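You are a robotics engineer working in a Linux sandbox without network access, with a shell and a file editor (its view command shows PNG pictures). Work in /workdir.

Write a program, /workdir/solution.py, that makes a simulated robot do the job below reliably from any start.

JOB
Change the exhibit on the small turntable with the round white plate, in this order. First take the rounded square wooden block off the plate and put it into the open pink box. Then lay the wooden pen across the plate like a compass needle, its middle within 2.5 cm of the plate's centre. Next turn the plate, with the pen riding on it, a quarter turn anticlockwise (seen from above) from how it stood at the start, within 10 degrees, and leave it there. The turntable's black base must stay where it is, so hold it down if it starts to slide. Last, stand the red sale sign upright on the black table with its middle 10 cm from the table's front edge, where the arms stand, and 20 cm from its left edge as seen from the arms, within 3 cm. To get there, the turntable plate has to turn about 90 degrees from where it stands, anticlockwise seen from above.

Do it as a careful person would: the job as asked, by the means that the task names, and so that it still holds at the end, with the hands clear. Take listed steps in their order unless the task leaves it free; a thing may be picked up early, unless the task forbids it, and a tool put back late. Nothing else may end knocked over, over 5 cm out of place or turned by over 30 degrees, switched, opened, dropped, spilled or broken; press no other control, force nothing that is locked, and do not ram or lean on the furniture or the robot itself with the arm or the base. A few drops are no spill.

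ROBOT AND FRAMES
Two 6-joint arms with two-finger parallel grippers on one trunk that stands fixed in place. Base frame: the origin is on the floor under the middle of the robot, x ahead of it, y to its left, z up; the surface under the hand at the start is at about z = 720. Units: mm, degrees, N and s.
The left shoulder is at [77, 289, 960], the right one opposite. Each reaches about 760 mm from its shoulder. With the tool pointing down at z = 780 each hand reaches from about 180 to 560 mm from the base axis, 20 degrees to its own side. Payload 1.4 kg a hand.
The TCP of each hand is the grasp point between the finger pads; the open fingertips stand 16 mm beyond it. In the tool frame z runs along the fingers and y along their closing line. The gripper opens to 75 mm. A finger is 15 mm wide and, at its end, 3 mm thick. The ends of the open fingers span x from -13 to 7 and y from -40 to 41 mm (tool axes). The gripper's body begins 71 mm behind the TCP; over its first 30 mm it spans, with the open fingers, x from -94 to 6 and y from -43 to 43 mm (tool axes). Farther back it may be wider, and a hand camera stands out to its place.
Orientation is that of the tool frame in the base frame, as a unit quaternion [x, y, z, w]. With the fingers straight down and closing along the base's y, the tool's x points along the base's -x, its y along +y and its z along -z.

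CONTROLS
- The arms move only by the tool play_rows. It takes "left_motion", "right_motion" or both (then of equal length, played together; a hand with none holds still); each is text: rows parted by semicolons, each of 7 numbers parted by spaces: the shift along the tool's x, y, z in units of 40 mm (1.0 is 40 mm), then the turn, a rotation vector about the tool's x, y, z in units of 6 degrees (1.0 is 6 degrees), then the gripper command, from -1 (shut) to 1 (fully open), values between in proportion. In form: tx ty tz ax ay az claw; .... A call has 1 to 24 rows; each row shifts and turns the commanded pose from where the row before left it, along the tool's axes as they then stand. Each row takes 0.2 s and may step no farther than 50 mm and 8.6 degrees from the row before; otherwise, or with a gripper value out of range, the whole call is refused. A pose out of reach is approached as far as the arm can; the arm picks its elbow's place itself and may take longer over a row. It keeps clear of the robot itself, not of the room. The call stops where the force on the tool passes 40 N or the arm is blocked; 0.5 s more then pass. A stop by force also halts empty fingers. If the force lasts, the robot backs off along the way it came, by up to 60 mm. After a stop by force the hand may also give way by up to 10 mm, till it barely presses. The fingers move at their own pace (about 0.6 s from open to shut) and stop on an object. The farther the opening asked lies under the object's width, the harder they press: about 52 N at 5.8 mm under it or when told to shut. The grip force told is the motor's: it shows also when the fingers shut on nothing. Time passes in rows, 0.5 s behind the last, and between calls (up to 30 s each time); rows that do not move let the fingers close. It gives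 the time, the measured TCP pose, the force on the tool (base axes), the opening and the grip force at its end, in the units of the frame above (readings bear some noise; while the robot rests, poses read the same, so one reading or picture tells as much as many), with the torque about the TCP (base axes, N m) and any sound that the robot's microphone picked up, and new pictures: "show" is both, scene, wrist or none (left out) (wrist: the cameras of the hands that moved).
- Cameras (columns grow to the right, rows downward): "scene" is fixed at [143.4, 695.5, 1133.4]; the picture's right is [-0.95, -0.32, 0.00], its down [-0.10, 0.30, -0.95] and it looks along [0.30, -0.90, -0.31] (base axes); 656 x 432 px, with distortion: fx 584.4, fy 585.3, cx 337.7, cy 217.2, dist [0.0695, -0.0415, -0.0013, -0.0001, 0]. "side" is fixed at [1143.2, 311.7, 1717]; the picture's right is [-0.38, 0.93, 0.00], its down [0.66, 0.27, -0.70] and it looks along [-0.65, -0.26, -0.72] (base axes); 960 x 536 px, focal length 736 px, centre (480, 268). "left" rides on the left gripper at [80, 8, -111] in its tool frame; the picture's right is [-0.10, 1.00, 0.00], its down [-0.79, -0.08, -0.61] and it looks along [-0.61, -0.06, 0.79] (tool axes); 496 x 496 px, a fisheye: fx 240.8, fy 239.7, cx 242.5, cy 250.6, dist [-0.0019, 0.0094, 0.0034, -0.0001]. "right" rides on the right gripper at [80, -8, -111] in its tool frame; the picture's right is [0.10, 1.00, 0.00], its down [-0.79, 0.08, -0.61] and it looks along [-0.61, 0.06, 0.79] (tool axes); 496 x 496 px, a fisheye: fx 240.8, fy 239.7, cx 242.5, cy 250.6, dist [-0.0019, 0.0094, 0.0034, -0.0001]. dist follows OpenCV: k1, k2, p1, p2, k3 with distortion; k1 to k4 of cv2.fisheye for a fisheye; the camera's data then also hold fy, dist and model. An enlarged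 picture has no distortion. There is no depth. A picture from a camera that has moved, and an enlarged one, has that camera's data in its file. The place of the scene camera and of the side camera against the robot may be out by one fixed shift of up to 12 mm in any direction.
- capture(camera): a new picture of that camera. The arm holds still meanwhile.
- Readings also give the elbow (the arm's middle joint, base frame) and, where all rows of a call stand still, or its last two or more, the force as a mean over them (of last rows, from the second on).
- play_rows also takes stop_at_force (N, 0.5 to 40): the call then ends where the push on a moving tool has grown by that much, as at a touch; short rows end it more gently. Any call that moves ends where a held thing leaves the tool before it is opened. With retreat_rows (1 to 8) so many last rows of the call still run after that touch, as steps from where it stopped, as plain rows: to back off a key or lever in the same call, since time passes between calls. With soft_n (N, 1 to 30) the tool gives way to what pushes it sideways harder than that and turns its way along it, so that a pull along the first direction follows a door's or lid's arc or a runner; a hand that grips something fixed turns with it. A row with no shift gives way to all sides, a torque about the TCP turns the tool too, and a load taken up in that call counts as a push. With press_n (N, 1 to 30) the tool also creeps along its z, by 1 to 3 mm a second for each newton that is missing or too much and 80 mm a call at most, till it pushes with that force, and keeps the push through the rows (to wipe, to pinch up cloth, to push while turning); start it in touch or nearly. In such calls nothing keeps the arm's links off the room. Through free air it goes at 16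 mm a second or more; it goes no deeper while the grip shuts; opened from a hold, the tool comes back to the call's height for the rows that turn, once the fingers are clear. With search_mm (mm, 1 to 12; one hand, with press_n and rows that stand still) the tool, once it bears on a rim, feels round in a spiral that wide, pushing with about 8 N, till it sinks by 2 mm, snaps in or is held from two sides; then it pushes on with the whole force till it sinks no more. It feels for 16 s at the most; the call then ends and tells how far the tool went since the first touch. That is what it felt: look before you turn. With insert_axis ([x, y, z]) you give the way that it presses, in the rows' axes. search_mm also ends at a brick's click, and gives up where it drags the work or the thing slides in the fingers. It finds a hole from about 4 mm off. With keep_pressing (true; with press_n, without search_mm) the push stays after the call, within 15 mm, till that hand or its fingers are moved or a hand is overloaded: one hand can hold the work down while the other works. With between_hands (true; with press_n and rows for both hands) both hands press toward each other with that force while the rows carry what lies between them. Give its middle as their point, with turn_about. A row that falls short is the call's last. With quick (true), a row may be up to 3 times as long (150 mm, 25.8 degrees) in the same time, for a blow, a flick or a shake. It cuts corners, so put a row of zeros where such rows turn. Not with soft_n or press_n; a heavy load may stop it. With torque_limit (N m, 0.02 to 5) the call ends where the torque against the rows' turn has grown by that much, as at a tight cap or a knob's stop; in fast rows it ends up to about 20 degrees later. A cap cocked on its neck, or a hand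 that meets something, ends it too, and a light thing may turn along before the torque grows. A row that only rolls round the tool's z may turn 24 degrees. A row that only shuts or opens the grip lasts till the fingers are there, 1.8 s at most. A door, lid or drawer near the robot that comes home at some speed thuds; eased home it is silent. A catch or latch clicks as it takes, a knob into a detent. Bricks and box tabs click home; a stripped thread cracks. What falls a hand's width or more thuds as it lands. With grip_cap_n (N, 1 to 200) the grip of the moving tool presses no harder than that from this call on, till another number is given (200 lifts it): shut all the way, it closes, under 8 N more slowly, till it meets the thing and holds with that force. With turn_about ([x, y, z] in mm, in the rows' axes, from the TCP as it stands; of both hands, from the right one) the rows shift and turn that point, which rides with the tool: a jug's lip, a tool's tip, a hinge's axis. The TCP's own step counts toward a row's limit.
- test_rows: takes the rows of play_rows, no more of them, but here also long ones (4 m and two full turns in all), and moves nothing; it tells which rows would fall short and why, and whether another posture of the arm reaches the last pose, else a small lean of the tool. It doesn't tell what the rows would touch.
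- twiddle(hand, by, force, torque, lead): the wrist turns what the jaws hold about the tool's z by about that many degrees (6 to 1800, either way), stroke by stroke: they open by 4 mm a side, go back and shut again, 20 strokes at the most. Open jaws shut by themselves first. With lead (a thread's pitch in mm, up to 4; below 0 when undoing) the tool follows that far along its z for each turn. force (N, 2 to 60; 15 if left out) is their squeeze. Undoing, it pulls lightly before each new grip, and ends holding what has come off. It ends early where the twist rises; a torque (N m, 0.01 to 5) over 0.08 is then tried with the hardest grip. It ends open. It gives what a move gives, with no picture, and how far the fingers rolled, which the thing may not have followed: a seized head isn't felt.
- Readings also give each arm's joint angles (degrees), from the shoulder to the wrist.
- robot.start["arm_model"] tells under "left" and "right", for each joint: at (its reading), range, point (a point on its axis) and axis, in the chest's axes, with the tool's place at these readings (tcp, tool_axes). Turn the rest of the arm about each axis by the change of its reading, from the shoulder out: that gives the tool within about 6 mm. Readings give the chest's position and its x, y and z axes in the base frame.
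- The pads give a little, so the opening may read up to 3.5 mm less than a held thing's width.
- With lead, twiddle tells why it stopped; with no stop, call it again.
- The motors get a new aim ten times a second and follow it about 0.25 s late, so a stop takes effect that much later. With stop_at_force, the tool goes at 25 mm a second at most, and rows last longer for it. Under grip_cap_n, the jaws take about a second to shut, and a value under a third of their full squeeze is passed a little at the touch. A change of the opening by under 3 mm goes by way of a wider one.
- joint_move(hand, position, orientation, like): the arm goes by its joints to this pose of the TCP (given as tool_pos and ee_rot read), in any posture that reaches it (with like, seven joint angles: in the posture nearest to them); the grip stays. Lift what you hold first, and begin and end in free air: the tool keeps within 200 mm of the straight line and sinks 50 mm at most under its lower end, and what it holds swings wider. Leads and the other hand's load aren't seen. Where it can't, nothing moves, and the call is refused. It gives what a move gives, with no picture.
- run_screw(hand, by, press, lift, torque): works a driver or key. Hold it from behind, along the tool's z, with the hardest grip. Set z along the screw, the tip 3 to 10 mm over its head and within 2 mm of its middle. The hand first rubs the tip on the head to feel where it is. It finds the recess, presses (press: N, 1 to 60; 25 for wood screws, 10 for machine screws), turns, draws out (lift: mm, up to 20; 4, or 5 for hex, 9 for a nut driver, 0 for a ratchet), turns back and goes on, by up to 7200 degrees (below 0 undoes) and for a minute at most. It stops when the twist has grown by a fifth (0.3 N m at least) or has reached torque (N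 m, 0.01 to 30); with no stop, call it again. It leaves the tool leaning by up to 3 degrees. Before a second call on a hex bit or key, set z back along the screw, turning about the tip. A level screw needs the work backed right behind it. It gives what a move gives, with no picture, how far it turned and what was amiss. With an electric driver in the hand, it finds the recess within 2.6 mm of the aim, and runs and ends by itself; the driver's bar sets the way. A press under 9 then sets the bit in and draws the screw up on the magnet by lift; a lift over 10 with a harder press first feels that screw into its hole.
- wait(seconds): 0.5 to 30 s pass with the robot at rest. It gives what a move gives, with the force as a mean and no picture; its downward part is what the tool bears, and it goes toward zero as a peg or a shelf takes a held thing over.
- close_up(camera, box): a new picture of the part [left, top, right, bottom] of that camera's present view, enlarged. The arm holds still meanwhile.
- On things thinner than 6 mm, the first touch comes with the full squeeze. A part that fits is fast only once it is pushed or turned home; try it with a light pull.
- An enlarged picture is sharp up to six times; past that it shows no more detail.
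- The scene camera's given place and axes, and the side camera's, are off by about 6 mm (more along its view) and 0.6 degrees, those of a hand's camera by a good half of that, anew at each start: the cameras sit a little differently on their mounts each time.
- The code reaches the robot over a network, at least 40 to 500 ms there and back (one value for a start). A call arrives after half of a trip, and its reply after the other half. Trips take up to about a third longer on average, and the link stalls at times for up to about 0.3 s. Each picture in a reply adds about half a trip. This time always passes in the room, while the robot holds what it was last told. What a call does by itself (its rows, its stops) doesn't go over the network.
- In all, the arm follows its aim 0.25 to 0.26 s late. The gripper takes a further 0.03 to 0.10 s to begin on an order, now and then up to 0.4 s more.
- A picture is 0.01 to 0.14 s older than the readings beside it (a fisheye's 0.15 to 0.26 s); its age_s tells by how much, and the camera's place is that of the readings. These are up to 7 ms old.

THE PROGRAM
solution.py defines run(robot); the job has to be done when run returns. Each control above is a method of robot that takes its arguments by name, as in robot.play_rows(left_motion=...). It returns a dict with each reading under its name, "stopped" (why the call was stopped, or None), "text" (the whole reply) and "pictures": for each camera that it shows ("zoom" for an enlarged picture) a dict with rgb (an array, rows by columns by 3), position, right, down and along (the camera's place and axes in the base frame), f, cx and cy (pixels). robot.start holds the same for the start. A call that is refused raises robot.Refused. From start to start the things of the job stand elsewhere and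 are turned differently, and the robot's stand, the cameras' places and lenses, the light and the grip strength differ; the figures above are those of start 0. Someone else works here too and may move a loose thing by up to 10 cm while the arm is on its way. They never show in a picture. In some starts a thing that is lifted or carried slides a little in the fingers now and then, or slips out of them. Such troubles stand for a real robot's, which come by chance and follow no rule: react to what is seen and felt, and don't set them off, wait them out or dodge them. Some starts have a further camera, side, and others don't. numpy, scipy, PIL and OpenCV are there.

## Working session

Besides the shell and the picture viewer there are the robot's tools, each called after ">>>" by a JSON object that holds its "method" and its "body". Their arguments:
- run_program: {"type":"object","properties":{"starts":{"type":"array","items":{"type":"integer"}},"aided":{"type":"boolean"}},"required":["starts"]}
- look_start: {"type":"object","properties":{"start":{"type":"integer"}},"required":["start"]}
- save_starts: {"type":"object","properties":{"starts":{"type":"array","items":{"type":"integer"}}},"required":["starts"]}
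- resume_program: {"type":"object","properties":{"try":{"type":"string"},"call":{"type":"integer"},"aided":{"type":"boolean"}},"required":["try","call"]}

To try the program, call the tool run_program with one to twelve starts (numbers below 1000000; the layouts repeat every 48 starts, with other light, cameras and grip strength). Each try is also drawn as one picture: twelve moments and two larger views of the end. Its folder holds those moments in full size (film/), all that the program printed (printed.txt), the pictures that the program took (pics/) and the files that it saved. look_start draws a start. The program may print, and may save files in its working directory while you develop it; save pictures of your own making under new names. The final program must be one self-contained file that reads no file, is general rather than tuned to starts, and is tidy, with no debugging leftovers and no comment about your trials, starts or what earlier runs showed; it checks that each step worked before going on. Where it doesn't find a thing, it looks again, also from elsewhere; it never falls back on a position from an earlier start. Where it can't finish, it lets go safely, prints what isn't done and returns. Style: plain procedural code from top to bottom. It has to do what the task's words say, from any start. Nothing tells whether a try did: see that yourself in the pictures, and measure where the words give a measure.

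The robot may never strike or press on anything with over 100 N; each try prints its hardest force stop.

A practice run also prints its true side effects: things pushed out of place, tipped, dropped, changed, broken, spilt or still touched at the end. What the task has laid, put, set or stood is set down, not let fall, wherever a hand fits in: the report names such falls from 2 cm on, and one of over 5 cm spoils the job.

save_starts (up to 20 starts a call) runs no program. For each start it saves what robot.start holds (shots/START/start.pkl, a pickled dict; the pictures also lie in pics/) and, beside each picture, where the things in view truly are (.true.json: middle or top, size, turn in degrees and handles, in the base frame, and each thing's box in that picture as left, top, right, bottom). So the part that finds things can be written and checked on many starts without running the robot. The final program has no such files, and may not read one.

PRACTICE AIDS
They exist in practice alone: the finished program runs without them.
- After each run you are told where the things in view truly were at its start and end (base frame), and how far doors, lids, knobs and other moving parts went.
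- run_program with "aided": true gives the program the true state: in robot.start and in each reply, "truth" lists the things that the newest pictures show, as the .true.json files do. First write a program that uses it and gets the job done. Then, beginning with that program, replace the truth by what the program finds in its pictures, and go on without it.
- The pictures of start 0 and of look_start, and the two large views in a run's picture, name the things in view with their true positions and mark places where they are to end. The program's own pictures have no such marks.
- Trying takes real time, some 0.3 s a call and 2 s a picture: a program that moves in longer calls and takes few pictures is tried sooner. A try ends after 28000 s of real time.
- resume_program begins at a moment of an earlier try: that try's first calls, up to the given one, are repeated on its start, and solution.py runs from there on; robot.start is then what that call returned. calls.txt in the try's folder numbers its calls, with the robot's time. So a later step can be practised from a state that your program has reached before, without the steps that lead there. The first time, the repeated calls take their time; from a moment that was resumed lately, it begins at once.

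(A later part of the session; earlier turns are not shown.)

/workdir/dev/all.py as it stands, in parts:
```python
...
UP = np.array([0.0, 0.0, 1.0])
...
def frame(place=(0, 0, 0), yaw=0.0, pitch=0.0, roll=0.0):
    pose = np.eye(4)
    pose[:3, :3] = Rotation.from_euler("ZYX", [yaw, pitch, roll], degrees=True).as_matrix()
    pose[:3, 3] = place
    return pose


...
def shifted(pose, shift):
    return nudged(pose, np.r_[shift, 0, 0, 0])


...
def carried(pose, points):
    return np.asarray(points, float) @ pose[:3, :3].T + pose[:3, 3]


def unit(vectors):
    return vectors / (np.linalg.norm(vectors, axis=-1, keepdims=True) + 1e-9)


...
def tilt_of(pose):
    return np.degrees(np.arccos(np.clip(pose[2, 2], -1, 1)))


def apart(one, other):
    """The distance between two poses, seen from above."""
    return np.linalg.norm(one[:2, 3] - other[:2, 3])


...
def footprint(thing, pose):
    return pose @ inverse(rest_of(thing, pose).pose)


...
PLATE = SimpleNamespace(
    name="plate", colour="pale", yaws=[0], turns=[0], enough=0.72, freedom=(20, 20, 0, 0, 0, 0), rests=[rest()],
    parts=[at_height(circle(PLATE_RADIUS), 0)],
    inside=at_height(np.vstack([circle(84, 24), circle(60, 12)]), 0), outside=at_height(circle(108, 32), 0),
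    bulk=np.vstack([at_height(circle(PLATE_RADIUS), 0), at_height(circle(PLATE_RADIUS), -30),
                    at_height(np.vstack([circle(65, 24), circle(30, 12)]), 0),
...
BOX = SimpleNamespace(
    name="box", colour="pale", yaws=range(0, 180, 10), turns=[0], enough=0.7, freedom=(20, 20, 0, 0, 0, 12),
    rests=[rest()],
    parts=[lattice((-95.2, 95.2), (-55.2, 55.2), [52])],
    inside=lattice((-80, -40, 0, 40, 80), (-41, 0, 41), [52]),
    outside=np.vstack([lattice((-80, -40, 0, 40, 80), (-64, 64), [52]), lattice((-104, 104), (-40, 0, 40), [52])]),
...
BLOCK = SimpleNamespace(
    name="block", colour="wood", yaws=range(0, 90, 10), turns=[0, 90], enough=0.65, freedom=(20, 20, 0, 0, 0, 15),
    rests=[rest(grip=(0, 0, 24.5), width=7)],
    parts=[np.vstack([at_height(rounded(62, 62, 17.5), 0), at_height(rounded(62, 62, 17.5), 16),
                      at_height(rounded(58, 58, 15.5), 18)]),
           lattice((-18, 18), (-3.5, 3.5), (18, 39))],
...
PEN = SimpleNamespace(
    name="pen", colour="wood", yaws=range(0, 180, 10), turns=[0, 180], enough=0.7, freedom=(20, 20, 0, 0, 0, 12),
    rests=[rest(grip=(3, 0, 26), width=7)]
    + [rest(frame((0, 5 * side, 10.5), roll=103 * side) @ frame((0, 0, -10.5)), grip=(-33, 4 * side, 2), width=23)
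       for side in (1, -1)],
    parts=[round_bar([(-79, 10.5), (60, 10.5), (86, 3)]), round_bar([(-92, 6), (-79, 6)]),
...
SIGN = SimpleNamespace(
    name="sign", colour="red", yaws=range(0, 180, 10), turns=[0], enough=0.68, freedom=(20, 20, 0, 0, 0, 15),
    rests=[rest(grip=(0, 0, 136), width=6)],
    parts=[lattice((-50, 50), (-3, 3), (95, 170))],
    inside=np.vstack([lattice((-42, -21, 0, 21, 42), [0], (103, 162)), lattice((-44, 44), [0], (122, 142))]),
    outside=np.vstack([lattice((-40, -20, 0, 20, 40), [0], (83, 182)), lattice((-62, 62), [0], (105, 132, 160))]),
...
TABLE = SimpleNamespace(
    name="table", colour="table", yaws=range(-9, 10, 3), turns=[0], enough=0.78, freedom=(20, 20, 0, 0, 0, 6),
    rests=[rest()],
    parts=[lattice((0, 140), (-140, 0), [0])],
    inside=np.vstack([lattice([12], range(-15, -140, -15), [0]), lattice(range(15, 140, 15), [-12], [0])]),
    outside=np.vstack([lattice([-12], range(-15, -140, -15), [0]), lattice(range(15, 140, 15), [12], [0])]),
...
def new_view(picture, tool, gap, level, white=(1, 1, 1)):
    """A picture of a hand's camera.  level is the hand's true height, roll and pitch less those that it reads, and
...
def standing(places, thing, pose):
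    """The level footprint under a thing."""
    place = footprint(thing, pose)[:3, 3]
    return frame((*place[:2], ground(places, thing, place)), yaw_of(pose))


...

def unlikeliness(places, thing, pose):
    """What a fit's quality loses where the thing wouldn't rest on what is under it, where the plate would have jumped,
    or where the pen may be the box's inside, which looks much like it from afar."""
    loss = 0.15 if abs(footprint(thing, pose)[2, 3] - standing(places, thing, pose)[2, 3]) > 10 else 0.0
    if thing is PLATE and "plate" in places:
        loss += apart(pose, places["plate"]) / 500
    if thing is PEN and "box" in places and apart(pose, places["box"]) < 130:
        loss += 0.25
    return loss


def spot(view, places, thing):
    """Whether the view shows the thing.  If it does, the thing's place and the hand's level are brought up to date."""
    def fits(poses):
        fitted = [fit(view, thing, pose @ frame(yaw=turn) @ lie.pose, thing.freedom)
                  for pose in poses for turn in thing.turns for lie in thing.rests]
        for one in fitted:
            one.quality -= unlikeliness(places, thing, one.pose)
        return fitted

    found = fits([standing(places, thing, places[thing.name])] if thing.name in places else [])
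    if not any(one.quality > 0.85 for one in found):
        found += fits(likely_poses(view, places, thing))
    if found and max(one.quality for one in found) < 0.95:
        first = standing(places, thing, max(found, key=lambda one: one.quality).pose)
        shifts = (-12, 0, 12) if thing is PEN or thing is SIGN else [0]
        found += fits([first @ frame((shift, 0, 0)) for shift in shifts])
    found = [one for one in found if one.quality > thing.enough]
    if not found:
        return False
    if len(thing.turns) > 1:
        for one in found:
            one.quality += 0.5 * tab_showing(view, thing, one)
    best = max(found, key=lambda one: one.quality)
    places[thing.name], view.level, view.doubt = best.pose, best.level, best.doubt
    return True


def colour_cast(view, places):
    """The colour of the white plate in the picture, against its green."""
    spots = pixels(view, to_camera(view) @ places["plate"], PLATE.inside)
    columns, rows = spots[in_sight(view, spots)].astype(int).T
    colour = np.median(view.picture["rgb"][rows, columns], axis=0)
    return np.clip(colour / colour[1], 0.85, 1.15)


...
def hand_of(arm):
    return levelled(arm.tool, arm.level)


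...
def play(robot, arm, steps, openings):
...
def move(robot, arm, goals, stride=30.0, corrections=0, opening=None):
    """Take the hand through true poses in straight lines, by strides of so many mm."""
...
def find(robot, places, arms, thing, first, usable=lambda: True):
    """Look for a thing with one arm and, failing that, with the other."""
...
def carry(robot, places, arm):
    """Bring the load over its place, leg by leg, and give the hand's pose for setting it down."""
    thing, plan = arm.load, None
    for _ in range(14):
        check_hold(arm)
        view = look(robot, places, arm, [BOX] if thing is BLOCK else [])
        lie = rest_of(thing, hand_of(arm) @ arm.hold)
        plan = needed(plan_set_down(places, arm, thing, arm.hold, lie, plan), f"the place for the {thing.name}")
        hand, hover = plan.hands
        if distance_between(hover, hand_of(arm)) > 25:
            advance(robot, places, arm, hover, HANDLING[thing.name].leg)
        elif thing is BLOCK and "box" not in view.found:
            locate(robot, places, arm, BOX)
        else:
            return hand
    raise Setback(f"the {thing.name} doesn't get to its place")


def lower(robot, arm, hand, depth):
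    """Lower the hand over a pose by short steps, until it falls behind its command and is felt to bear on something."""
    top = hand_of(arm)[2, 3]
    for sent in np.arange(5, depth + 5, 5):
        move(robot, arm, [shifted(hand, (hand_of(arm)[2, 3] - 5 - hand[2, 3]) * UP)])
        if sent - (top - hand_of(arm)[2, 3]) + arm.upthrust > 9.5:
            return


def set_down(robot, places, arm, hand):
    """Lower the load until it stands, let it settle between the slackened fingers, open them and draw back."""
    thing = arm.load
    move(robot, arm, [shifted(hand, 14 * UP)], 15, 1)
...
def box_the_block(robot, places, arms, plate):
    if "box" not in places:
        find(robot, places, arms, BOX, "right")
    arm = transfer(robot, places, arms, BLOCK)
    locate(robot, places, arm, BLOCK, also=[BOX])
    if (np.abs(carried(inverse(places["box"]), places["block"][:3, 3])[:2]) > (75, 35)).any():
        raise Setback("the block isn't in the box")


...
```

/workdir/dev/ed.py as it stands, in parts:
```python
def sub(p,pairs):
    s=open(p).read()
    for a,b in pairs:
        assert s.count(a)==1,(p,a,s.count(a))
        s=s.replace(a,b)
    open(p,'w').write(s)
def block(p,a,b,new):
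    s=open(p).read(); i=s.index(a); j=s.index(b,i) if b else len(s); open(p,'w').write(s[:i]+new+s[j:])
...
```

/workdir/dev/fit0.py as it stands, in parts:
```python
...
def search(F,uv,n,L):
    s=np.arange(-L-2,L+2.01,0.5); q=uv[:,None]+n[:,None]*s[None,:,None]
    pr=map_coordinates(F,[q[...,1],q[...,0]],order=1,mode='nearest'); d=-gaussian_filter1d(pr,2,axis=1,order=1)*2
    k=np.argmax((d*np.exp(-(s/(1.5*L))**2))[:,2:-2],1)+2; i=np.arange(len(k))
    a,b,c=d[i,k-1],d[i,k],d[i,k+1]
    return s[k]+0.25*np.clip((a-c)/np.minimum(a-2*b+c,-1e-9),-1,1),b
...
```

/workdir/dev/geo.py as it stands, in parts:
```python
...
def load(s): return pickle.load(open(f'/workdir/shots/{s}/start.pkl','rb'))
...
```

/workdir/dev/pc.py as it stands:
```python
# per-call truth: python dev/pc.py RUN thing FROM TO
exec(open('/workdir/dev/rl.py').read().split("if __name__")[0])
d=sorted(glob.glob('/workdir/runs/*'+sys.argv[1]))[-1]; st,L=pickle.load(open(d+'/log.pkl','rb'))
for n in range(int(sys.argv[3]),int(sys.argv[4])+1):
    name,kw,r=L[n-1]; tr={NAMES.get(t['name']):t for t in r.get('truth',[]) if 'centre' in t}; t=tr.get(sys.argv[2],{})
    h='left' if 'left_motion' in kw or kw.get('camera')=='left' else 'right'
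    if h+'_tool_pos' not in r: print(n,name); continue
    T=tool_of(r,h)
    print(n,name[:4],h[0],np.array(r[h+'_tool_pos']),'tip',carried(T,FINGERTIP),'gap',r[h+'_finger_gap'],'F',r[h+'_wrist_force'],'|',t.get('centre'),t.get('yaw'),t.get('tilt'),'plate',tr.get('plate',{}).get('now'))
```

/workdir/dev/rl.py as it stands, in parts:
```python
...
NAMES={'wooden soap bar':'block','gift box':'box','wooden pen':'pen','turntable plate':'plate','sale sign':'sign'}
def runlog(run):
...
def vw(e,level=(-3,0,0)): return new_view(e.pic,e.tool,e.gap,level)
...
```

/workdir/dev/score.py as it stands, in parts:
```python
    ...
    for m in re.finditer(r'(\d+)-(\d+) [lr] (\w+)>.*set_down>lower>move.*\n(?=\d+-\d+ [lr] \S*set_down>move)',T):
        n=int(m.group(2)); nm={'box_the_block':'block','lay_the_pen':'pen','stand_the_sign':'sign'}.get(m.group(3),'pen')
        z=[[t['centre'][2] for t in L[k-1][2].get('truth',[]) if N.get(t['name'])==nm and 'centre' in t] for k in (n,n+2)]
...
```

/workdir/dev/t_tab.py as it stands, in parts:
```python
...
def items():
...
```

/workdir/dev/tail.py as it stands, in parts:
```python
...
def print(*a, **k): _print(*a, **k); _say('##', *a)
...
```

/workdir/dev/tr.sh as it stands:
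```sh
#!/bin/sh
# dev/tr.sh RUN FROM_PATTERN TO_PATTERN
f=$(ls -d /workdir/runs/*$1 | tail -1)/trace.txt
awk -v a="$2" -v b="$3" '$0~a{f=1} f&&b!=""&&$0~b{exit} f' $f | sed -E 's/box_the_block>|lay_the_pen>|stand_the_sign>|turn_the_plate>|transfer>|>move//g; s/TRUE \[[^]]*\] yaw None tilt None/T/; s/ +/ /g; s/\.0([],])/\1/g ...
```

View /workdir/dev/o.png

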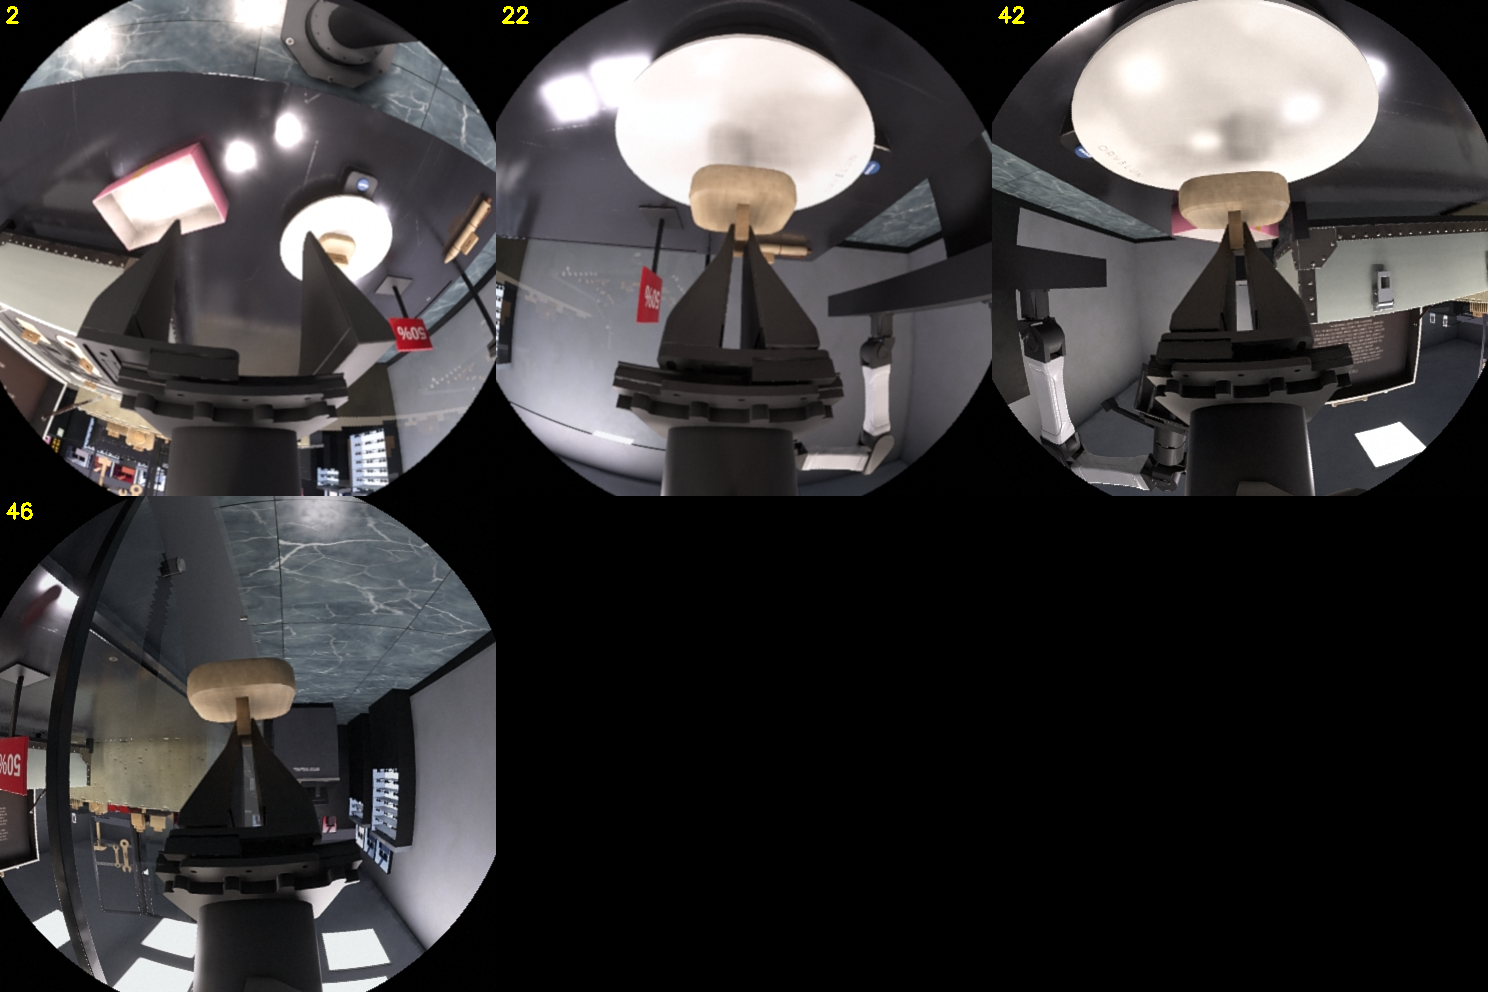

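```bash
cd /workdir && cat > dev/t_geo.py <<'EOF'
import pickle,glob,re,sys,os,numpy as np
rows=[]
for d in sorted(glob.glob('/workdir/runs/01[5-9]_*')+glob.glob('/workdir/runs/02*')):
    if not os.path.exists(d+'/log.pkl'): continue
    st,L=pickle.load(open(d+'/log.pkl','rb')); T=open(d+'/trace.txt').read()
    pc=np.array([t for t in st['truth'] if t['name']=='turntable plate'][0]['centre'][:2])
    for m in re.finditer(r'(\d+) LOOK (\S+)\n((?:    .*\n)*)',T):
        n=int(m.group(1)); cam=np.array(list(L[n-1][2]['pictures'].values())[0]['position'])
        for l in m.group(3).split('\n'):
            k=re.match(r'    (\w+) q(\S+) at (\[.*?\])(?:.*TRUE (\[.*?\]))?',l)
            if k:
                p=np.array([float(x) for x in re.findall(r'-?[\d.]+',k.group(3))])
                t=pc+[-220,420] if k.group(1)=='table' else pc if k.group(1)=='plate' else np.array(eval(k.group(4)))[:2] if k.group(4) else np.array([np.nan]*2)
                top=p+[0,0,{'box':52,'sign':130,'block':18,'pen':15}.get(k.group(1),0)]
                v=cam-top
                rows.append((d[14:],n,m.group(2),k.group(1),float(k.group(2)),np.linalg.norm(p[:2]-t),np.linalg.norm(v),np.degrees(np.arcsin(v[2]/np.linalg.norm(v))),*(p[:2]-pc-[-220,420])))
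pickle.dump(rows,open('/workdir/dev/geo.pkl','wb'))
for nm in 'plate box block pen sign table'.split():
    R=[r for r in rows if r[3]==nm]; G=np.array([r[4:] for r in R if r[5]<45])
    print(nm,len(R),'q',np.percentile(G[:,0],[0,1,10]).round(2),'dist',np.percentile(G[:,2],[50,99,100]).round(),'elev',np.percentile(G[:,3],[0,1,10]).round(),'x',G[:,4].min().round(),G[:,4].max().round(),'y',G[:,5].min().round(),G[:,5].max().round())
    for r in R:
        if not r[5]<45: print('   BAD',r[0],r[1],r[2][-30:],np.round(r[4:],2))
EOF
python3 dev/t_geo.py
```

```text
plate 2612 q [0.72 0.77 0.86] dist [325. 562. 587.] elev [ 6. 13. 20.] x 192.0 253.0 y -453.0 -385.0
   BAD 015_start30 130 stand_the_sign>transfer>carry [   0.91  331.44  676.24    7.81  156.5  -745.3 ]
   BAD 015_start30 133 stand_the_sign>transfer>carry [   0.87  338.39  696.97    7.96  161.5  -753.3 ]
   BAD 015_start35 95 tand_the_sign>transfer>pick_up [ 8.3000e-01  4.3683e+02  6.7162e+02  8.8800e+00  1.2510e+02 -8.4640e+02]
   BAD 015_start35 103 stand_the_sign>transfer>carry [   0.89  465.48  662.17    6.54  119.5  -874.5 ]
   BAD 015_start35 106 stand_the_sign>transfer>carry [   0.89  437.85  667.86    6.66  135.4  -849.6 ]
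   BAD 015_start36 105 stand_the_sign>transfer>carry [   0.78  350.29  714.37    6.46  153.4  -763.9 ]
   BAD 022_start113 42 box_the_block>transfer>carry [   0.92   52.7   410.1    14.3   200.6  -469.  ]
box 291 q [0.7  0.81 0.87] dist [189. 370. 408.] elev [28. 33. 36.] x 75.0 274.0 y -789.0 -582.0
   BAD 022_start116 22 box_the_block>transfer>carry [7.60000e-01 1.00227e+03 8.59960e+02 7.23000e+00 3.97000e+02 2.65500e+02]
   BAD 022_start116 46 box_the_block>transfer>carry [ 8.10000e-01  3.96780e+02  1.03943e+03  4.44000e+00  5.82800e+02
 -7.95200e+02]
block 424 q [0.65 0.69 0.76] dist [223. 507. 523.] elev [31. 33. 38.] x 77.0 274.0 y -787.0 -347.0
   BAD 019_start84 10 survey>read_plate [   0.66  159.51  249.58   65.39  232.7  -271.  ]
   BAD 022_start116 91 the_block>transfer>find>locate [ 6.9000e-01  1.0772e+03  6.4514e+02  2.2220e+01  2.5810e+02 -8.0420e+02]
   BAD 022_start116 105 the_block>transfer>find>locate [ 7.00000e-01  1.07974e+03  9.21870e+02  2.09600e+01  2.48200e+02
 -8.06700e+02]
   BAD 022_start116 117 the_block>transfer>find>locate [ 6.6000e-01  1.0766e+03  6.4498e+02  2.1970e+01  2.5910e+02 -8.0360e+02]
   BAD 022_start116 131 the_block>transfer>find>locate [ 6.80000e-01  1.08044e+03  9.21940e+02  2.10300e+01  2.47200e+02
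 -8.07400e+02]
   BAD 022_start116 133 the_block>transfer>find>locate [ 7.00000e-01  1.08942e+03  8.45080e+02  2.41100e+01  2.50300e+02
 -8.16400e+02]
pen 787 q [0.81 0.83 0.92] dist [224. 488. 553.] elev [21. 42. 49.] x 96.0 305.0 y -441.0 -84.0
   BAD 018_start71 5 survey [   0.94  437.2   674.59   31.89  145.2  -692.7 ]
   BAD 018_start71 38 y_the_pen>transfer>find>locate [   0.88  424.21  739.81   26.74  140.3  -678.4 ]
sign 597 q [0.68 0.72 0.96] dist [259. 536. 614.] elev [ 1.  2. 11.] x 69.0 526.0 y -466.0 -162.0
table 217 q [0.73 0.77 0.87] dist [406. 431. 601.] elev [33. 61. 64.] x -29.0 14.0 y -20.0 20.0
   BAD 016_start26 5 survey [   0.84  235.7   397.79   68.11    9.7  -235.5 ]
   BAD 016_start46 28 survey>find>locate [   0.84  252.38  489.59   42.7   -18.5  -251.7 ]
```

```bash
cd /workdir && dev/tr.sh 022_start122 'LOOK lay_the_pen' "pen isn't" | cut -c1-250; python3 dev/pc.py 022_start122 pen 50 72
```

```text
50 L; plate q0.99 at [445.6 -90.9 762. ] T -0.4; pen q0.98 at [327.2 100.6 720. ] yaw 2 tilt 0 TRUE [316, 102, 741] yaw 0.0 tilt 0 ; level [ 1. 1.1 -0.2]
52-53 r pick_up>advance 22 [326 101 837] y2 p10 err [ 0.3 -1.5 -0.8] 0.4 gap 74.8 F [-5 -6 -1]
54 L; plate q0.98 at [435.9 -85. 762. ] T -0.4; pen q0.95 at [312.4 113.1 720. ] yaw 2 tilt 0 TRUE [316, 102, 741] yaw 0.0 tilt 0 ; level [-6.1 -2. 3.1]
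55-56 r pick_up 1 [317 113 787] y2 p5 err [1.3 1.5 1.4] 0.3 gap 51.3 F [-1 0 0]
57-57 r pick_up 1 [317 113 762] y2 p5 err [0.8 0.5 1.2] 0.2 gap 51.3 F [0 0 2]
59-60 r pick_up 1 [318 114 803] y2 p5 err [-0.5 -1.3 0.5] 0.5 gap 5.9 F [ 3 4 -3]
61 L; held q0.92/0.92 [311.7 111.1 760.5] yaw 2 tilt 0 change [-0.3 -0.3 -0. 0. 0. -0.2] TRUE ([316, 98, 780], -1, 1); plate q0.99 at [433.4 -78.7 762. ] T -0.4; level [-8.7 -2.5 3.1]
62-63 r carry>advance 17 [429 -75 835] y135 p5 err [-0.2 1.2 -0.6] 0.6 gap 5.7 F [ 4 4 -2]
64 L; held q0.53/0.94 [430.5 -74.1 779.7] yaw 135 tilt 11 change [ 3.9 -0.1 -11.7 -0. -10.6 0.1] TRUE ([431, -89, 803], 132, 10); plate q0.88 at [432.6 -87.9 762. ] T -0.4; level [-7. -1.8 3.2]
65-65 r carry>advance 2 [424 -80 845] y134 p6 err [0.2 0.1 0.3] 0.2 gap 5.7 F [ 9 6 -1]
66 L; held q0.96/0.96 [432.1 -87.8 792.3] yaw 134 tilt 0 change [ 0.4 0.4 -0. -0. -0. -0. ] TRUE ([432, -103, 813], 131, 2); plate q0.88 at [429.9 -85. 762. ] T -0.4; level [-7.6 -1.6 3.3]
67-68 r set_down 1 [421 -77 829] y134 p6 err [-0.5 -0.3 -1.5] 0.3 gap 5.7 F [-4 -4 0]
69-69 r set_down>lower 1 [421 -77 823] y134 p6 err [ 0.3 0.1 -0.3] 0.4 gap 5.7 F [1 0 2]
70-70 r set_down>lower 1 [421 -77 818] y134 p6 err [-0.2 -0.1 -1. ] 0.5 gap 5.7 F [-1 0 1]
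71-71 r set_down>lower 1 [421 -77 812] y134 p6 err [3. 3.7 4.4] 1.2 gap 5.7 F [2 2 4]
72-72 r set_down>lower 1 [421 -77 811] y134 p6 err [2.4 0.8 4.4] 0.7 gap 5.7 F [3 2 5]
74-74 r set_down 1 [419 -81 815] y134 p6 err [ 1.4 1.1 -0.1] 0.2 gap 35.1 F [-1 -1 -1]
75-75 r set_down 1 [420 -79 895] y134 p6 err [-0.7 2.3 -1.7] 0.1 gap 35.1 F [ 2 0 -1]
76-76 r inspect_exhibit>take_over>park>travel 1 [ 320 -310 980] y0 p15 err [ 0.1 -0.2 2.2] 0.4 gap 35.1 F [2 1 2]
77-78 l inspect_exhibit>read_plate>travel 1 [439 -97 894] y-46 p25 err [ 1. -0.4 1.8] 0.2 gap 75.1 F [1 0 2]
79 L; plate q0.91 at [ 428.9 -103.6 762. ] T -3.7; pen q0.94 at [ 423.8 -112.2 774.9] yaw 131 tilt 103 TRUE [408, -119, 770] yaw 130.0 tilt 103 ; level [-3.1 1.4 -0.9]
 print -4.0

50 capture
51 play r [ 322.  -308.   982.9] tip [ 324.2 -308.6  966.8] gap 74.8 F [-0.6, 0.1, -1.3] | [316.0, 102.0, 741.0] 0.0 0 plate -0.4
52 play r [321.9  99.4 840.2] tip [322.5  98.9 823.9] gap 74.8 F [-4.2, -5.4, -0.1] | [316.0, 102.0, 741.0] 0.0 0 plate -0.4
53 play r [326.3  99.  838. ] tip [327.   98.4 821.7] gap 74.8 F [-5.0, -6.0, -0.7] | [316.0, 102.0, 741.0] 0.0 0 plate -0.4
54 capture
55 play r [314.2 113.2 790.9] tip [313.5 113.6 774.6] gap 51.3 F [-1.0, -0.9, 1.0] | [316.0, 102.0, 741.0] 0.0 0 plate -0.4
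56 play r [318.3 114.8 794.7] tip [317.7 115.3 778.4] gap 51.3 F [-0.8, 0.1, -0.2] | [316.0, 102.0, 741.0] 0.0 0 plate -0.4
57 play r [317.8 113.8 769.5] tip [317.1 114.3 753.2] gap 51.3 F [-0.4, 0.2, 2.4] | [316.0, 102.0, 741.0] 0.0 0 plate -0.4
58 play r [317.7 113.9 769. ] tip [317.  114.4 752.7] gap 5.9 F [1.9, 1.6, 2.1] | [316.0, 100.0, 740.0] 0.0 1 plate -0.4
59 play r [319.1 112.7 803.5] tip [318.3 113.2 787.2] gap 5.9 F [-0.2, 0.1, -3.0] | [316.0, 99.0, 774.0] -1.0 1 plate -0.4
60 play r [317.2 112.6 809.5] tip [316.5 113.  793.2] gap 5.9 F [2.9, 3.9, -2.9] | [316.0, 98.0, 780.0] -1.0 1 plate -0.4
61 capture
62 play r [405.5 -33.2 842. ] tip [406.9 -33.8 825.8] gap 5.7 F [6.5, 6.4, -0.8] | [406.0, -50.0, 802.0] 104.0 10 plate -0.4
63 play r [428.6 -74.2 843. ] tip [430.5 -74.5 826.8] gap 5.7 F [4.3, 4.4, -2.1] | [431.0, -89.0, 803.0] 132.0 10 plate -0.4
64 capture
65 play r [423.9 -80.  852.7] tip [427.8 -82.8 837.2] gap 5.7 F [9.0, 5.6, -1.1] | [432.0, -103.0, 813.0] 131.0 2 plate -0.4
66 capture
67 play r [421.8 -77.6 840.1] tip [426.  -80.4 824.6] gap 5.7 F [1.0, -0.2, 1.2] | [431.0, -100.0, 802.0] 131.0 2 plate -0.4
68 play r [421.  -77.6 835.6] tip [424.9 -80.5 820.1] gap 5.7 F [-3.7, -4.2, -0.5] | [430.0, -100.0, 797.0] 131.0 2 plate -0.4
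69 play r [421.8 -77.2 830.3] tip [425.8 -80.2 814.8] gap 5.7 F [1.4, 0.5, 1.6] | [431.0, -100.0, 792.0] 131.0 3 plate -0.4
70 play r [421.3 -77.4 824.3] tip [425.2 -80.2 808.7] gap 5.7 F [-0.7, -0.2, 0.6] | [429.0, -99.0, 786.0] 131.0 2 plate -0.4
71 play r [424.5 -73.6 823.7] tip [428.8 -76.3 808.2] gap 5.7 F [2.4, 1.6, 3.7] | [434.0, -96.0, 785.0] 131.0 2 plate -6.0
72 play r [423.9 -76.5 823.1] tip [428.1 -79.3 807.6] gap 5.7 F [2.8, 1.7, 5.1] | [432.0, -97.0, 785.0] 131.0 2 plate -3.7
```

```bash
cd /workdir && python3 dev/pc.py 022_start122 pen 72 78; cat dev/pc.py; python3 - <<'EOF'
import pickle
st,L=pickle.load(open('/workdir/runs/022_start122/log.pkl','rb'))
for n in (57,58,66,72,73,74,75):
    r=L[n-1][2]
    print(n,[t for t in r.get('truth',[]) if t['name']=='wooden pen'], r.get('right_ee_rot'))
EOF
```

```text
72 play r [423.9 -76.5 823.1] tip [428.1 -79.3 807.6] gap 5.7 F [2.8, 1.7, 5.1] | [432.0, -97.0, 785.0] 131.0 2 plate -3.7
73 play r [418.7 -81.1 816.9] tip [422.6 -84.1 801.4] gap 11.6 F [-3.1, -2.2, 1.8] | [429.0, -101.0, 783.0] 131.0 13 plate -3.6
74 play r [420.1 -80.  822.8] tip [423.9 -83.  807.3] gap 35.1 F [-1.4, -1.2, -1.0] | [408.0, -119.0, 770.0] 130.0 103 plate -3.7
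75 play r [418.9 -76.9 901.1] tip [422.7 -79.9 885.6] gap 35.1 F [1.8, -0.4, -1.1] | [408.0, -119.0, 770.0] 130.0 103 plate -3.7
76 play r [ 320.1 -310.2  989.8] tip [ 322.4 -309.7  973.7] gap 35.1 F [2.5, 1.2, 2.3] | [408.0, -119.0, 770.0] 130.0 103 plate -3.7
77 play l [440.1 -97.  895.6] tip [ 443.  -100.3  879.9] gap 75.1 F [-8.3, 8.6, -1.8] | [408.0, -119.0, 770.0] 130.0 103 plate -3.7
78 play l [440.2 -97.  894.8] tip [ 443.  -100.2  879.1] gap 75.1 F [1.4, -0.1, 1.9] | [408.0, -119.0, 770.0] 130.0 103 plate -3.7
# per-call truth: python dev/pc.py RUN thing FROM TO
exec(open('/workdir/dev/rl.py').read().split("if __name__")[0])
d=sorted(glob.glob('/workdir/runs/*'+sys.argv[1]))[-1]; st,L=pickle.load(open(d+'/log.pkl','rb'))
for n in range(int(sys.argv[3]),int(sys.argv[4])+1):
    name,kw,r=L[n-1]; tr={NAMES.get(t['name']):t for t in r.get('truth',[]) if 'centre' in t}; t=tr.get(sys.argv[2],{})
    h='left' if 'left_motion' in kw or kw.get('camera')=='left' else 'right'
    if h+'_tool_pos' not in r: print(n,name); continue
    T=tool_of(r,h)
    print(n,name[:4],h[0],np.array(r[h+'_tool_pos']),'tip',carried(T,FINGERTIP),'gap',r[h+'_finger_gap'],'F',r[h+'_wrist_force'],'|',t.get('centre'),t.get('yaw'),t.get('tilt'),'plate',tr.get('plate',{}).get('now'))
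57 [{'name': 'wooden pen', 'centre': [316.0, 102.0, 741.0], 'size': [184.0, 21.0, 41.0], 'yaw': 0.0, 'tilt': 0, 'foot_top_z': [720.0, 761.0]}] [-0.02, 0.997, 0.019, 0.071]
58 [{'name': 'wooden pen', 'centre': [316.0, 100.0, 740.0], 'size': [184.0, 21.0, 41.0], 'yaw': 0.0, 'tilt': 1, 'foot_top_z': [720.0, 761.0]}] [-0.019, 0.997, 0.019, 0.071]
66 [{'name': 'wooden pen', 'centre': [432.0, -103.0, 813.0], 'size': [184.0, 21.0, 41.0], 'yaw': 131.0, 'tilt': 2, 'foot_top_z': [789.0, 837.0]}] None
72 [{'name': 'wooden pen', 'centre': [432.0, -97.0, 785.0], 'size': [184.0, 21.0, 41.0], 'yaw': 131.0, 'tilt': 2, 'foot_top_z': [761.0, 809.0]}] [0.917, -0.393, 0.068, -0.009]
73 [{'name': 'wooden pen', 'centre': [429.0, -101.0, 783.0], 'size': [184.0, 21.0, 41.0], 'yaw': 131.0, 'tilt': 13, 'foot_top_z': [761.0, 805.0]}] [0.918, -0.393, 0.063, 0.002]
74 [{'name': 'wooden pen', 'centre': [408.0, -119.0, 770.0], 'size': [184.0, 21.0, 41.0], 'yaw': 130.0, 'tilt': 103, 'foot_top_z': [756.0, 785.0]}] [0.918, -0.393, 0.062, 0.003]
75 [{'name': 'wooden pen', 'centre': [408.0, -119.0, 770.0], 'size': [184.0, 21.0, 41.0], 'yaw': 130.0, 'tilt': 103, 'foot_top_z': [756.0, 785.0]}] [0.918, -0.392, 0.062, 0.003]
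```

```bash
cd /workdir && cat > dev/t_rel.py <<'EOF'
import pickle,glob,re,sys,os,numpy as np
N={'wooden soap bar':'block','wooden pen':'pen','sale sign':'sign'}
out=[]
for d in sorted(sum((glob.glob('/workdir/runs/'+p+'_*') for p in sys.argv[1:]),[])):
    if not os.path.exists(d+'/log.pkl'): continue
    st,L=pickle.load(open(d+'/log.pkl','rb')); T=open(d+'/trace.txt').read()
    for m in re.finditer(r'(\d+)-(\d+) ([lr]) \S*lay_the_pen>.*set_down>lower>move.*\n(?=\d+-\d+ [lr] \S*set_down>move)',T):
        n=int(m.group(2)); h={'l':'left','r':'right'}[m.group(3)]
        t=[[t for t in L[k-1][2].get('truth',[]) if N.get(t['name'])=='pen' and 'centre' in t][0] for k in (n,n+1,n+2,n+3)]
        if t[0]['tilt']>60: continue
        dp=np.array(L[n][2][h+'_tool_pos'])-L[n-1][2][h+'_tool_pos']; y=np.radians(t[0]['yaw'])
        out.append('%s %s al%.0f ac%.1f z%.0f t%s'%(d[14:].replace('_start','_'),h[0],dp[0]*np.cos(y)+dp[1]*np.sin(y),-dp[0]*np.sin(y)+dp[1]*np.cos(y),dp[2],'/'.join(str(x['tilt']) for x in t)))
for i in range(0,len(out),4): print(' | '.join(out[i:i+4]))
EOF
python3 dev/t_rel.py 018 019 020 021 022
```

```text
018_61 l al-0 ac-0.0 z-5 t0/0/0/0 | 018_65 l al0 ac-0.2 z-6 t1/0/0/0 | 018_66 l al2 ac0.1 z-6 t0/0/0/0 | 018_69 l al3 ac-0.7 z1 t0/0/0/0
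018_70 l al1 ac-0.0 z-8 t0/0/0/0 | 018_71 r al2 ac-1.0 z-2 t1/5/0/0 | 018_72 l al-5 ac0.6 z-6 t2/0/0/0 | 018_73 l al0 ac-0.5 z1 t1/0/0/0
018_74 r al-0 ac-2.6 z-2 t1/1/0/0 | 018_75 l al-1 ac-0.1 z-4 t1/0/0/0 | 018_77 l al-1 ac-0.1 z-0 t1/0/0/0 | 019_78 l al-2 ac-0.2 z-3 t0/0/0/0
019_79 l al-2 ac-0.5 z-5 t1/0/0/0 | 019_80 l al-0 ac0.3 z-1 t1/0/0/0 | 019_81 l al0 ac-1.5 z-3 t0/1/0/0 | 019_82 l al-2 ac0.0 z-6 t0/0/0/0
019_83 l al-0 ac-0.1 z-0 t1/0/0/0 | 019_84 l al-0 ac0.1 z-0 t0/0/0/0 | 019_86 l al-0 ac0.6 z1 t1/0/0/0 | 019_87 l al2 ac-0.9 z-2 t1/1/0/0
019_88 l al-1 ac-0.4 z-6 t1/1/0/0 | 019_89 l al0 ac-0.1 z0 t0/0/0/0 | 020_100 l al0 ac-0.3 z1 t0/0/0/0 | 020_82 l al-1 ac-0.4 z-2 t0/0/0/0
020_90 l al1 ac1.7 z-2 t0/0/0/0 | 020_91 l al3 ac0.1 z-1 t0/0/0/0 | 020_92 l al-2 ac0.5 z-6 t1/0/0/0 | 020_93 l al4 ac0.5 z-0 t0/0/0/0
020_94 l al2 ac-0.2 z0 t0/0/0/0 | 020_95 l al4 ac0.4 z-6 t0/0/0/0 | 020_96 l al-0 ac-0.1 z0 t1/0/0/0 | 020_97 l al-1 ac-0.6 z-4 t0/0/0/0
020_98 l al-0 ac0.2 z-0 t1/0/0/0 | 020_99 r al0 ac-0.2 z1 t1/0/0/0 | 021_101 l al2 ac-0.0 z-4 t1/0/0/0 | 021_103 l al-0 ac0.6 z0 t1/0/0/0
021_104 l al-2 ac0.2 z-4 t0/0/0/0 | 021_105 l al3 ac-0.2 z-2 t0/0/0/0 | 021_106 l al-1 ac0.1 z-4 t1/0/0/0 | 021_107 l al-2 ac-0.0 z-5 t1/0/0/0
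021_108 l al-1 ac-0.3 z1 t1/0/0/0 | 021_109 l al0 ac-0.2 z-0 t0/0/0/0 | 021_110 l al-1 ac-0.2 z-2 t1/0/0/0 | 021_111 l al-0 ac0.3 z0 t1/0/0/0
021_112 l al-1 ac0.1 z-4 t0/0/0/0 | 022_113 l al-1 ac0.4 z-4 t0/0/0/0 | 022_115 l al-0 ac-0.0 z1 t0/0/0/0 | 022_117 l al2 ac0.1 z2 t0/0/0/0
022_119 l al0 ac-0.3 z-4 t0/0/0/0 | 022_120 l al-1 ac-0.4 z-3 t1/0/0/0 | 022_121 l al0 ac0.1 z1 t0/0/0/0 | 022_122 r al-0 ac6.9 z-6 t2/13/103/103
022_123 l al-2 ac0.6 z-5 t0/0/0/0 | 022_124 l al2 ac-0.8 z-1 t0/2/0/0
```

```bash
cd /workdir && cp -r src dev/src_v4 && cat dev/ed.py && python3 - <<'EOF'
exec(open('/workdir/dev/ed.py').read())
block(B,'def unlikeliness(','def spot(','''def unlikeliness(view, places, thing, pose):
    """What a fit's quality loses where the thing would be seen from too far or too flatly to tell, where it wouldn't
    rest on what is under it, where the plate would have jumped, or where the pen may be the box's inside."""
    sight = (view.tool @ view.mount)[:3, 3] - carried(pose, thing.inside.mean(axis=0))
    loss = max(0, np.linalg.norm(sight) - 580) / 250
    if thing is not SIGN and unit(sight)[2] < (0.35 if thing is BOX else 0.2):
        loss += 0.4
    if abs(footprint(thing, pose)[2, 3] - standing(places, thing, pose)[2, 3]) > 10:
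        loss += 0.15
    if thing is PLATE and "plate" in places:
        loss += apart(pose, places["plate"]) / 500
    if thing is PEN and "box" in places and apart(pose, places["box"]) < 130:
        loss += 0.25
    return loss


''')
sub(B,[('unlikeliness(places, thing, one.pose)','unlikeliness(view, places, thing, one.pose)')])
sub(D,[('[BOX] if thing is BLOCK else [])','[BOX] if thing is BLOCK and plan else [])'),
('''    if "box" not in places:
        find(robot, places, arms, BOX, "right")
''','''    find(robot, places, arms, BOX, "right")
'''),
('''    """Lower the hand over a pose by short steps, until it falls behind its command and is felt to bear on something."""
    top = hand_of(arm)[2, 3]
    for sent in np.arange(5, depth + 5, 5):
        move(robot, arm, [shifted(hand, (hand_of(arm)[2, 3] - 5 - hand[2, 3]) * UP)])
        if sent - (top - hand_of(arm)[2, 3]) + arm.upthrust > 9.5:
            return
''','''    """Lower the hand over a pose by short steps, until it falls behind its command and is felt to bear on something.
    Then take the strain off, or the arm would spring aside as the fingers open."""
    top, behind = hand_of(arm)[2, 3], 0.0
    for sent in np.arange(5, depth + 5, 5):
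        move(robot, arm, [shifted(hand, (hand_of(arm)[2, 3] - 5 - hand[2, 3]) * UP)])
        behind = sent - (top - hand_of(arm)[2, 3])
        if behind + arm.upthrust > 9.5:
            break
    if behind > 3:
        play(robot, arm, [np.r_[(behind - 2) * arm.tool[2, :3], 0, 0, 0], np.zeros(6)], [arm.opening] * 2)
''')])
EOF
diff -r src dev/src_v4 | head -80; cat dev/build.sh
```

```text
def sub(p,pairs):
    s=open(p).read()
    for a,b in pairs:
        assert s.count(a)==1,(p,a,s.count(a))
        s=s.replace(a,b)
    open(p,'w').write(s)
def block(p,a,b,new):
    s=open(p).read(); i=s.index(a); j=s.index(b,i) if b else len(s); open(p,'w').write(s[:i]+new+s[j:])
A,B,C,D=('/workdir/src/'+n for n in('a_head.py','b_see.py','c_arm.py','d_job.py'))
diff -r src/b_see.py dev/src_v4/b_see.py
239,247c239,242
< def unlikeliness(view, places, thing, pose):
<     """What a fit's quality loses where the thing would be seen from too far or too flatly to tell, where it wouldn't
<     rest on what is under it, where the plate would have jumped, or where the pen may be the box's inside."""
<     sight = (view.tool @ view.mount)[:3, 3] - carried(pose, thing.inside.mean(axis=0))
<     loss = max(0, np.linalg.norm(sight) - 580) / 250
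<     if thing is not SIGN and unit(sight)[2] < (0.35 if thing is BOX else 0.2):
<         loss += 0.4
<     if abs(footprint(thing, pose)[2, 3] - standing(places, thing, pose)[2, 3]) > 10:
<         loss += 0.15
---
> def unlikeliness(places, thing, pose):
>     """What a fit's quality loses where the thing wouldn't rest on what is under it, where the plate would have jumped,
>     or where the pen may be the box's inside, which looks much like it from afar."""
>     loss = 0.15 if abs(footprint(thing, pose)[2, 3] - standing(places, thing, pose)[2, 3]) > 10 else 0.0
261c256
<             one.quality -= unlikeliness(view, places, thing, one.pose)
---
>             one.quality -= unlikeliness(places, thing, one.pose)
diff -r src/d_job.py dev/src_v4/d_job.py
220c220
<         view = look(robot, places, arm, [BOX] if thing is BLOCK and plan else [])
---
>         view = look(robot, places, arm, [BOX] if thing is BLOCK else [])
234,236c234,235
<     """Lower the hand over a pose by short steps, until it falls behind its command and is felt to bear on something.
<     Then take the strain off, or the arm would spring aside as the fingers open."""
<     top, behind = hand_of(arm)[2, 3], 0.0
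---
>     """Lower the hand over a pose by short steps, until it falls behind its command and is felt to bear on something."""
>     top = hand_of(arm)[2, 3]
239,243c238,239
<         behind = sent - (top - hand_of(arm)[2, 3])
<         if behind + arm.upthrust > 9.5:
<             break
<     if behind > 3:
<         play(robot, arm, [np.r_[(behind - 2) * arm.tool[2, :3], 0, 0, 0], np.zeros(6)], [arm.opening] * 2)
---
>         if sent - (top - hand_of(arm)[2, 3]) + arm.upthrust > 9.5:
>             return
394c390,391
<     find(robot, places, arms, BOX, "right")
---
>     if "box" not in places:
>         find(robot, places, arms, BOX, "right")
#!/bin/sh
cd /workdir; cat src/[a-y]_*.py > solution.py
[ "$1" = dev ] && cat dev/tail.py >> solution.py
python -m py_compile solution.py && rm -rf __pycache__; wc -l solution.py
```

```bash
cd /workdir && python3 - <<'EOF'
exec(open('/workdir/dev/ed.py').read())
sub('/workdir/dev/t_rel.py',[(r"(?=\d+-\d+ [lr] \S*set_down>move)',T)",r"(?=(\d+)-\d+ [lr] \S*set_down>move)',T)"),("n=int(m.group(2));","n=int(m.group(4))-2;"),("'/'.join(str(x['tilt']) for x in t)))","'/'.join(str(x['tilt']) for x in t))+('u' if n>int(m.group(2)) else ''))")])
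sub('/workdir/dev/score.py',[(r"(?=\d+-\d+ [lr] \S*set_down>move)',T)",r"(?=(\d+)-\d+ [lr] \S*set_down>move)',T)"),("n=int(m.group(2)); nm","n=int(m.group(4))-2; nm")])
EOF
dev/build.sh dev; cat dev/src.py | head -30; python3 - <<'EOF'
exec(open('/workdir/dev/rl.py').read().split("if __name__")[0])
E=runlog('022_start116')
for n,lv in (22,(-13.5,-5.6,1.2)),(46,(-9,2.3,1.2)):
    v=vw(E[n],lv); pl={'plate':frame((480,-108,762)),'box':frame((454,-396,720),-62)}
    print(n,spot(v,pl,BOX),pl['box'][:3,3])
EOF
```

```text
1226 solution.py
import glob,sys
sys.path.insert(0,'/workdir/dev')
CODE=''.join(open(f).read() for f in sorted(glob.glob('/workdir/src/[a-y]_*.py')))
exec(compile(CODE,'/workdir/dev/all.py','exec'))
open('/workdir/dev/all.py','w').write(CODE)
np.set_printoptions(precision=1,suppress=True,linewidth=200)
def tool_of(r,h):
    T=np.eye(4); T[:3,:3]=Rotation.from_quat(r[h+'_ee_rot']).as_matrix(); T[:3,3]=r[h+'_tool_pos']; return T
def paint(im,view,thing,f,col=(0,255,0)):
    s=to_camera(view,f.level)@f.pose; P,_=outline(thing.parts,inverse(s)[:3,3])
    for u in pixels(view,s,P): cv2.circle(im,tuple(int(round(float(a))) for a in np.clip(u,-9,3000)),0,col,-1)
_fit0,_spot0,_Q=fit,spot,[]
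def fit(*a,**k):
    f=_fit0(*a,**k); _Q.append(f.quality); return f
def spot(v,p,t):
    _Q.clear(); ok=_spot0(v,p,t); v.quality=max(_Q+[0]); return ok
22 False [ 454. -396.  720.]
46 False [ 454. -396.  720.]
```

```bash
cd /workdir && nproc && cat > dev/t_fp.py <<'EOF'
import os
os.environ['OMP_NUM_THREADS']='1';os.environ['OPENBLAS_NUM_THREADS']='1'
exec(open('/workdir/dev/rl.py').read().split("if __name__")[0])
cv2.setNumThreads(1)
import re,multiprocessing as mp
def one(d):
    st,L=pickle.load(open(d+'/log.pkl','rb')); T=open(d+'/trace.txt').read(); E=runlog(d); out=[]
    tr={NAMES[t['name']]:t for t in st['truth'] if t['name'] in NAMES and 'centre' in t}; TR={}
    for n,(name,kw,r) in enumerate(L,1):
        tr={**tr,**{NAMES[t['name']]:t for t in r.get('truth',[]) if t['name'] in NAMES and 'centre' in t}}; TR[n]=tr
    pc=np.array(tr['plate']['centre'][:2]); white={'left':np.ones(3),'right':np.ones(3)}
    for m in re.finditer(r'(\d+) LOOK (\S+)\n((?:    .*\n)*)',T):
        n=int(m.group(1)); e=E[n]; tr=TR[n]
        if 'held' in m.group(3): continue
        lv=[float(x) for x in re.findall(r'-?[\d.]+',re.search(r'level (.*)',m.group(3)).group(1))]
        v0=new_view(e.pic,e.tool,e.gap,lv,white[e.hand])
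        pl={'plate':frame((*pc,762)),'box':frame((*tr['box']['centre'][:2],720),tr['box']['yaw'])}
        if spot(v0,pl,PLATE): white[e.hand]=colour_cast(v0,pl)
        lv,db=v0.level,v0.doubt
        for th in BOX,BLOCK,PEN,SIGN,TABLE:
            v0.level,v0.doubt=lv,db; p={k:x for k,x in pl.items() if k!=th.name}
            ok=spot(v0,p,th)
            if ok:
                t=pc+[-220,420] if th is TABLE else np.array(tr[th.name]['centre'][:2]); off=np.linalg.norm(p[th.name][:2,3]-t)
                s=(v0.tool@v0.mount)[:3,3]-carried(p[th.name],th.inside.mean(axis=0))
                out.append((d[14:],n,m.group(2).split('>')[-1],e.hand,th.name,round(v0.quality,2),round(off),p[th.name][:3,3].round(),round(np.linalg.norm(s)),round(unit(s)[2],2),round(tilt_of(p[th.name]))))
    return out
if __name__=='__main__':
    ds=sorted(sum((glob.glob('/workdir/runs/'+p+'_*') for p in sys.argv[1:]),[]))
    with mp.Pool(os.cpu_count()) as P: R=sum(P.map(one,ds,1),[])
    pickle.dump(R,open('/workdir/dev/fp.pkl','wb'))
    for nm in 'box block pen sign table'.split():
        print(nm,'true',sum(r[4]==nm and r[6]<=55 for r in R),'false',sum(r[4]==nm and r[6]>55 for r in R))
EOF
time python3 dev/t_fp.py 020 021 022
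```

```text
2
box true 364 false 2
block true 340 false 7
pen true 628 false 2
sign true 525 false 0
table true 130 false 0
real	7m46.902s
user	15m7.507s
sys	0m3.460s
```

```bash
cd /workdir && python3 - <<'EOF'
import pickle,numpy as np
R=pickle.load(open('dev/fp.pkl','rb'))
for r in R:
    if r[6]>55: print(*r)
for nm in 'box block pen sign table'.split():
    G=np.array([(r[5],r[6],r[8],r[9]) for r in R if r[4]==nm and r[6]<=55]); print(nm,np.percentile(G[:,0],[1,10,50]),np.percentile(G[:,1],[50,90,100]))
EOF
```

```text
020_start90 5 survey left box 0.99 91 [ 314. -260.  720.] 586 0.54 0
020_start91 98 pick_up left pen 0.96 251 [ 314. -278.  724.] 448 0.39 0
020_start92 126 pick_up left block 0.81 156 [551. -33. 720.] 574 0.53 0
020_start98 9 read_plate left pen 0.81 578 [867. -33. 720.] 590 0.38 0
021_start108 5 survey left box 0.84 63 [ 269. -239.  720.] 565 0.56 0
021_start112 95 pick_up left block 0.81 242 [ 340. -177.  720.] 495 0.35 0
022_start113 105 pick_up left block 0.69 186 [ 361. -164.  720.] 368 0.41 0
022_start117 133 pick_up left block 0.69 360 [414.  43. 762.] 419 0.64 0
022_start120 128 pick_up left block 0.81 274 [492. -61. 762.] 473 0.55 0
022_start121 39 pick_up left block 0.81 179 [ 551. -472.  720.] 618 0.25 0
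022_start122 54 pick_up right block 0.65 106 [ 326. -236.  720.] 394 0.5 0
box [0.8178 0.91   0.97  ] [ 9. 19. 47.]
block [0.65 0.72 0.85] [ 9. 18. 42.]
pen [0.8027 0.88   0.95  ] [ 8. 19. 44.]
sign [0.7024 0.94   0.98  ] [ 8.  21.6 47. ]
table [0.8229 0.89   0.98  ] [ 8.  15.1 33. ]
```

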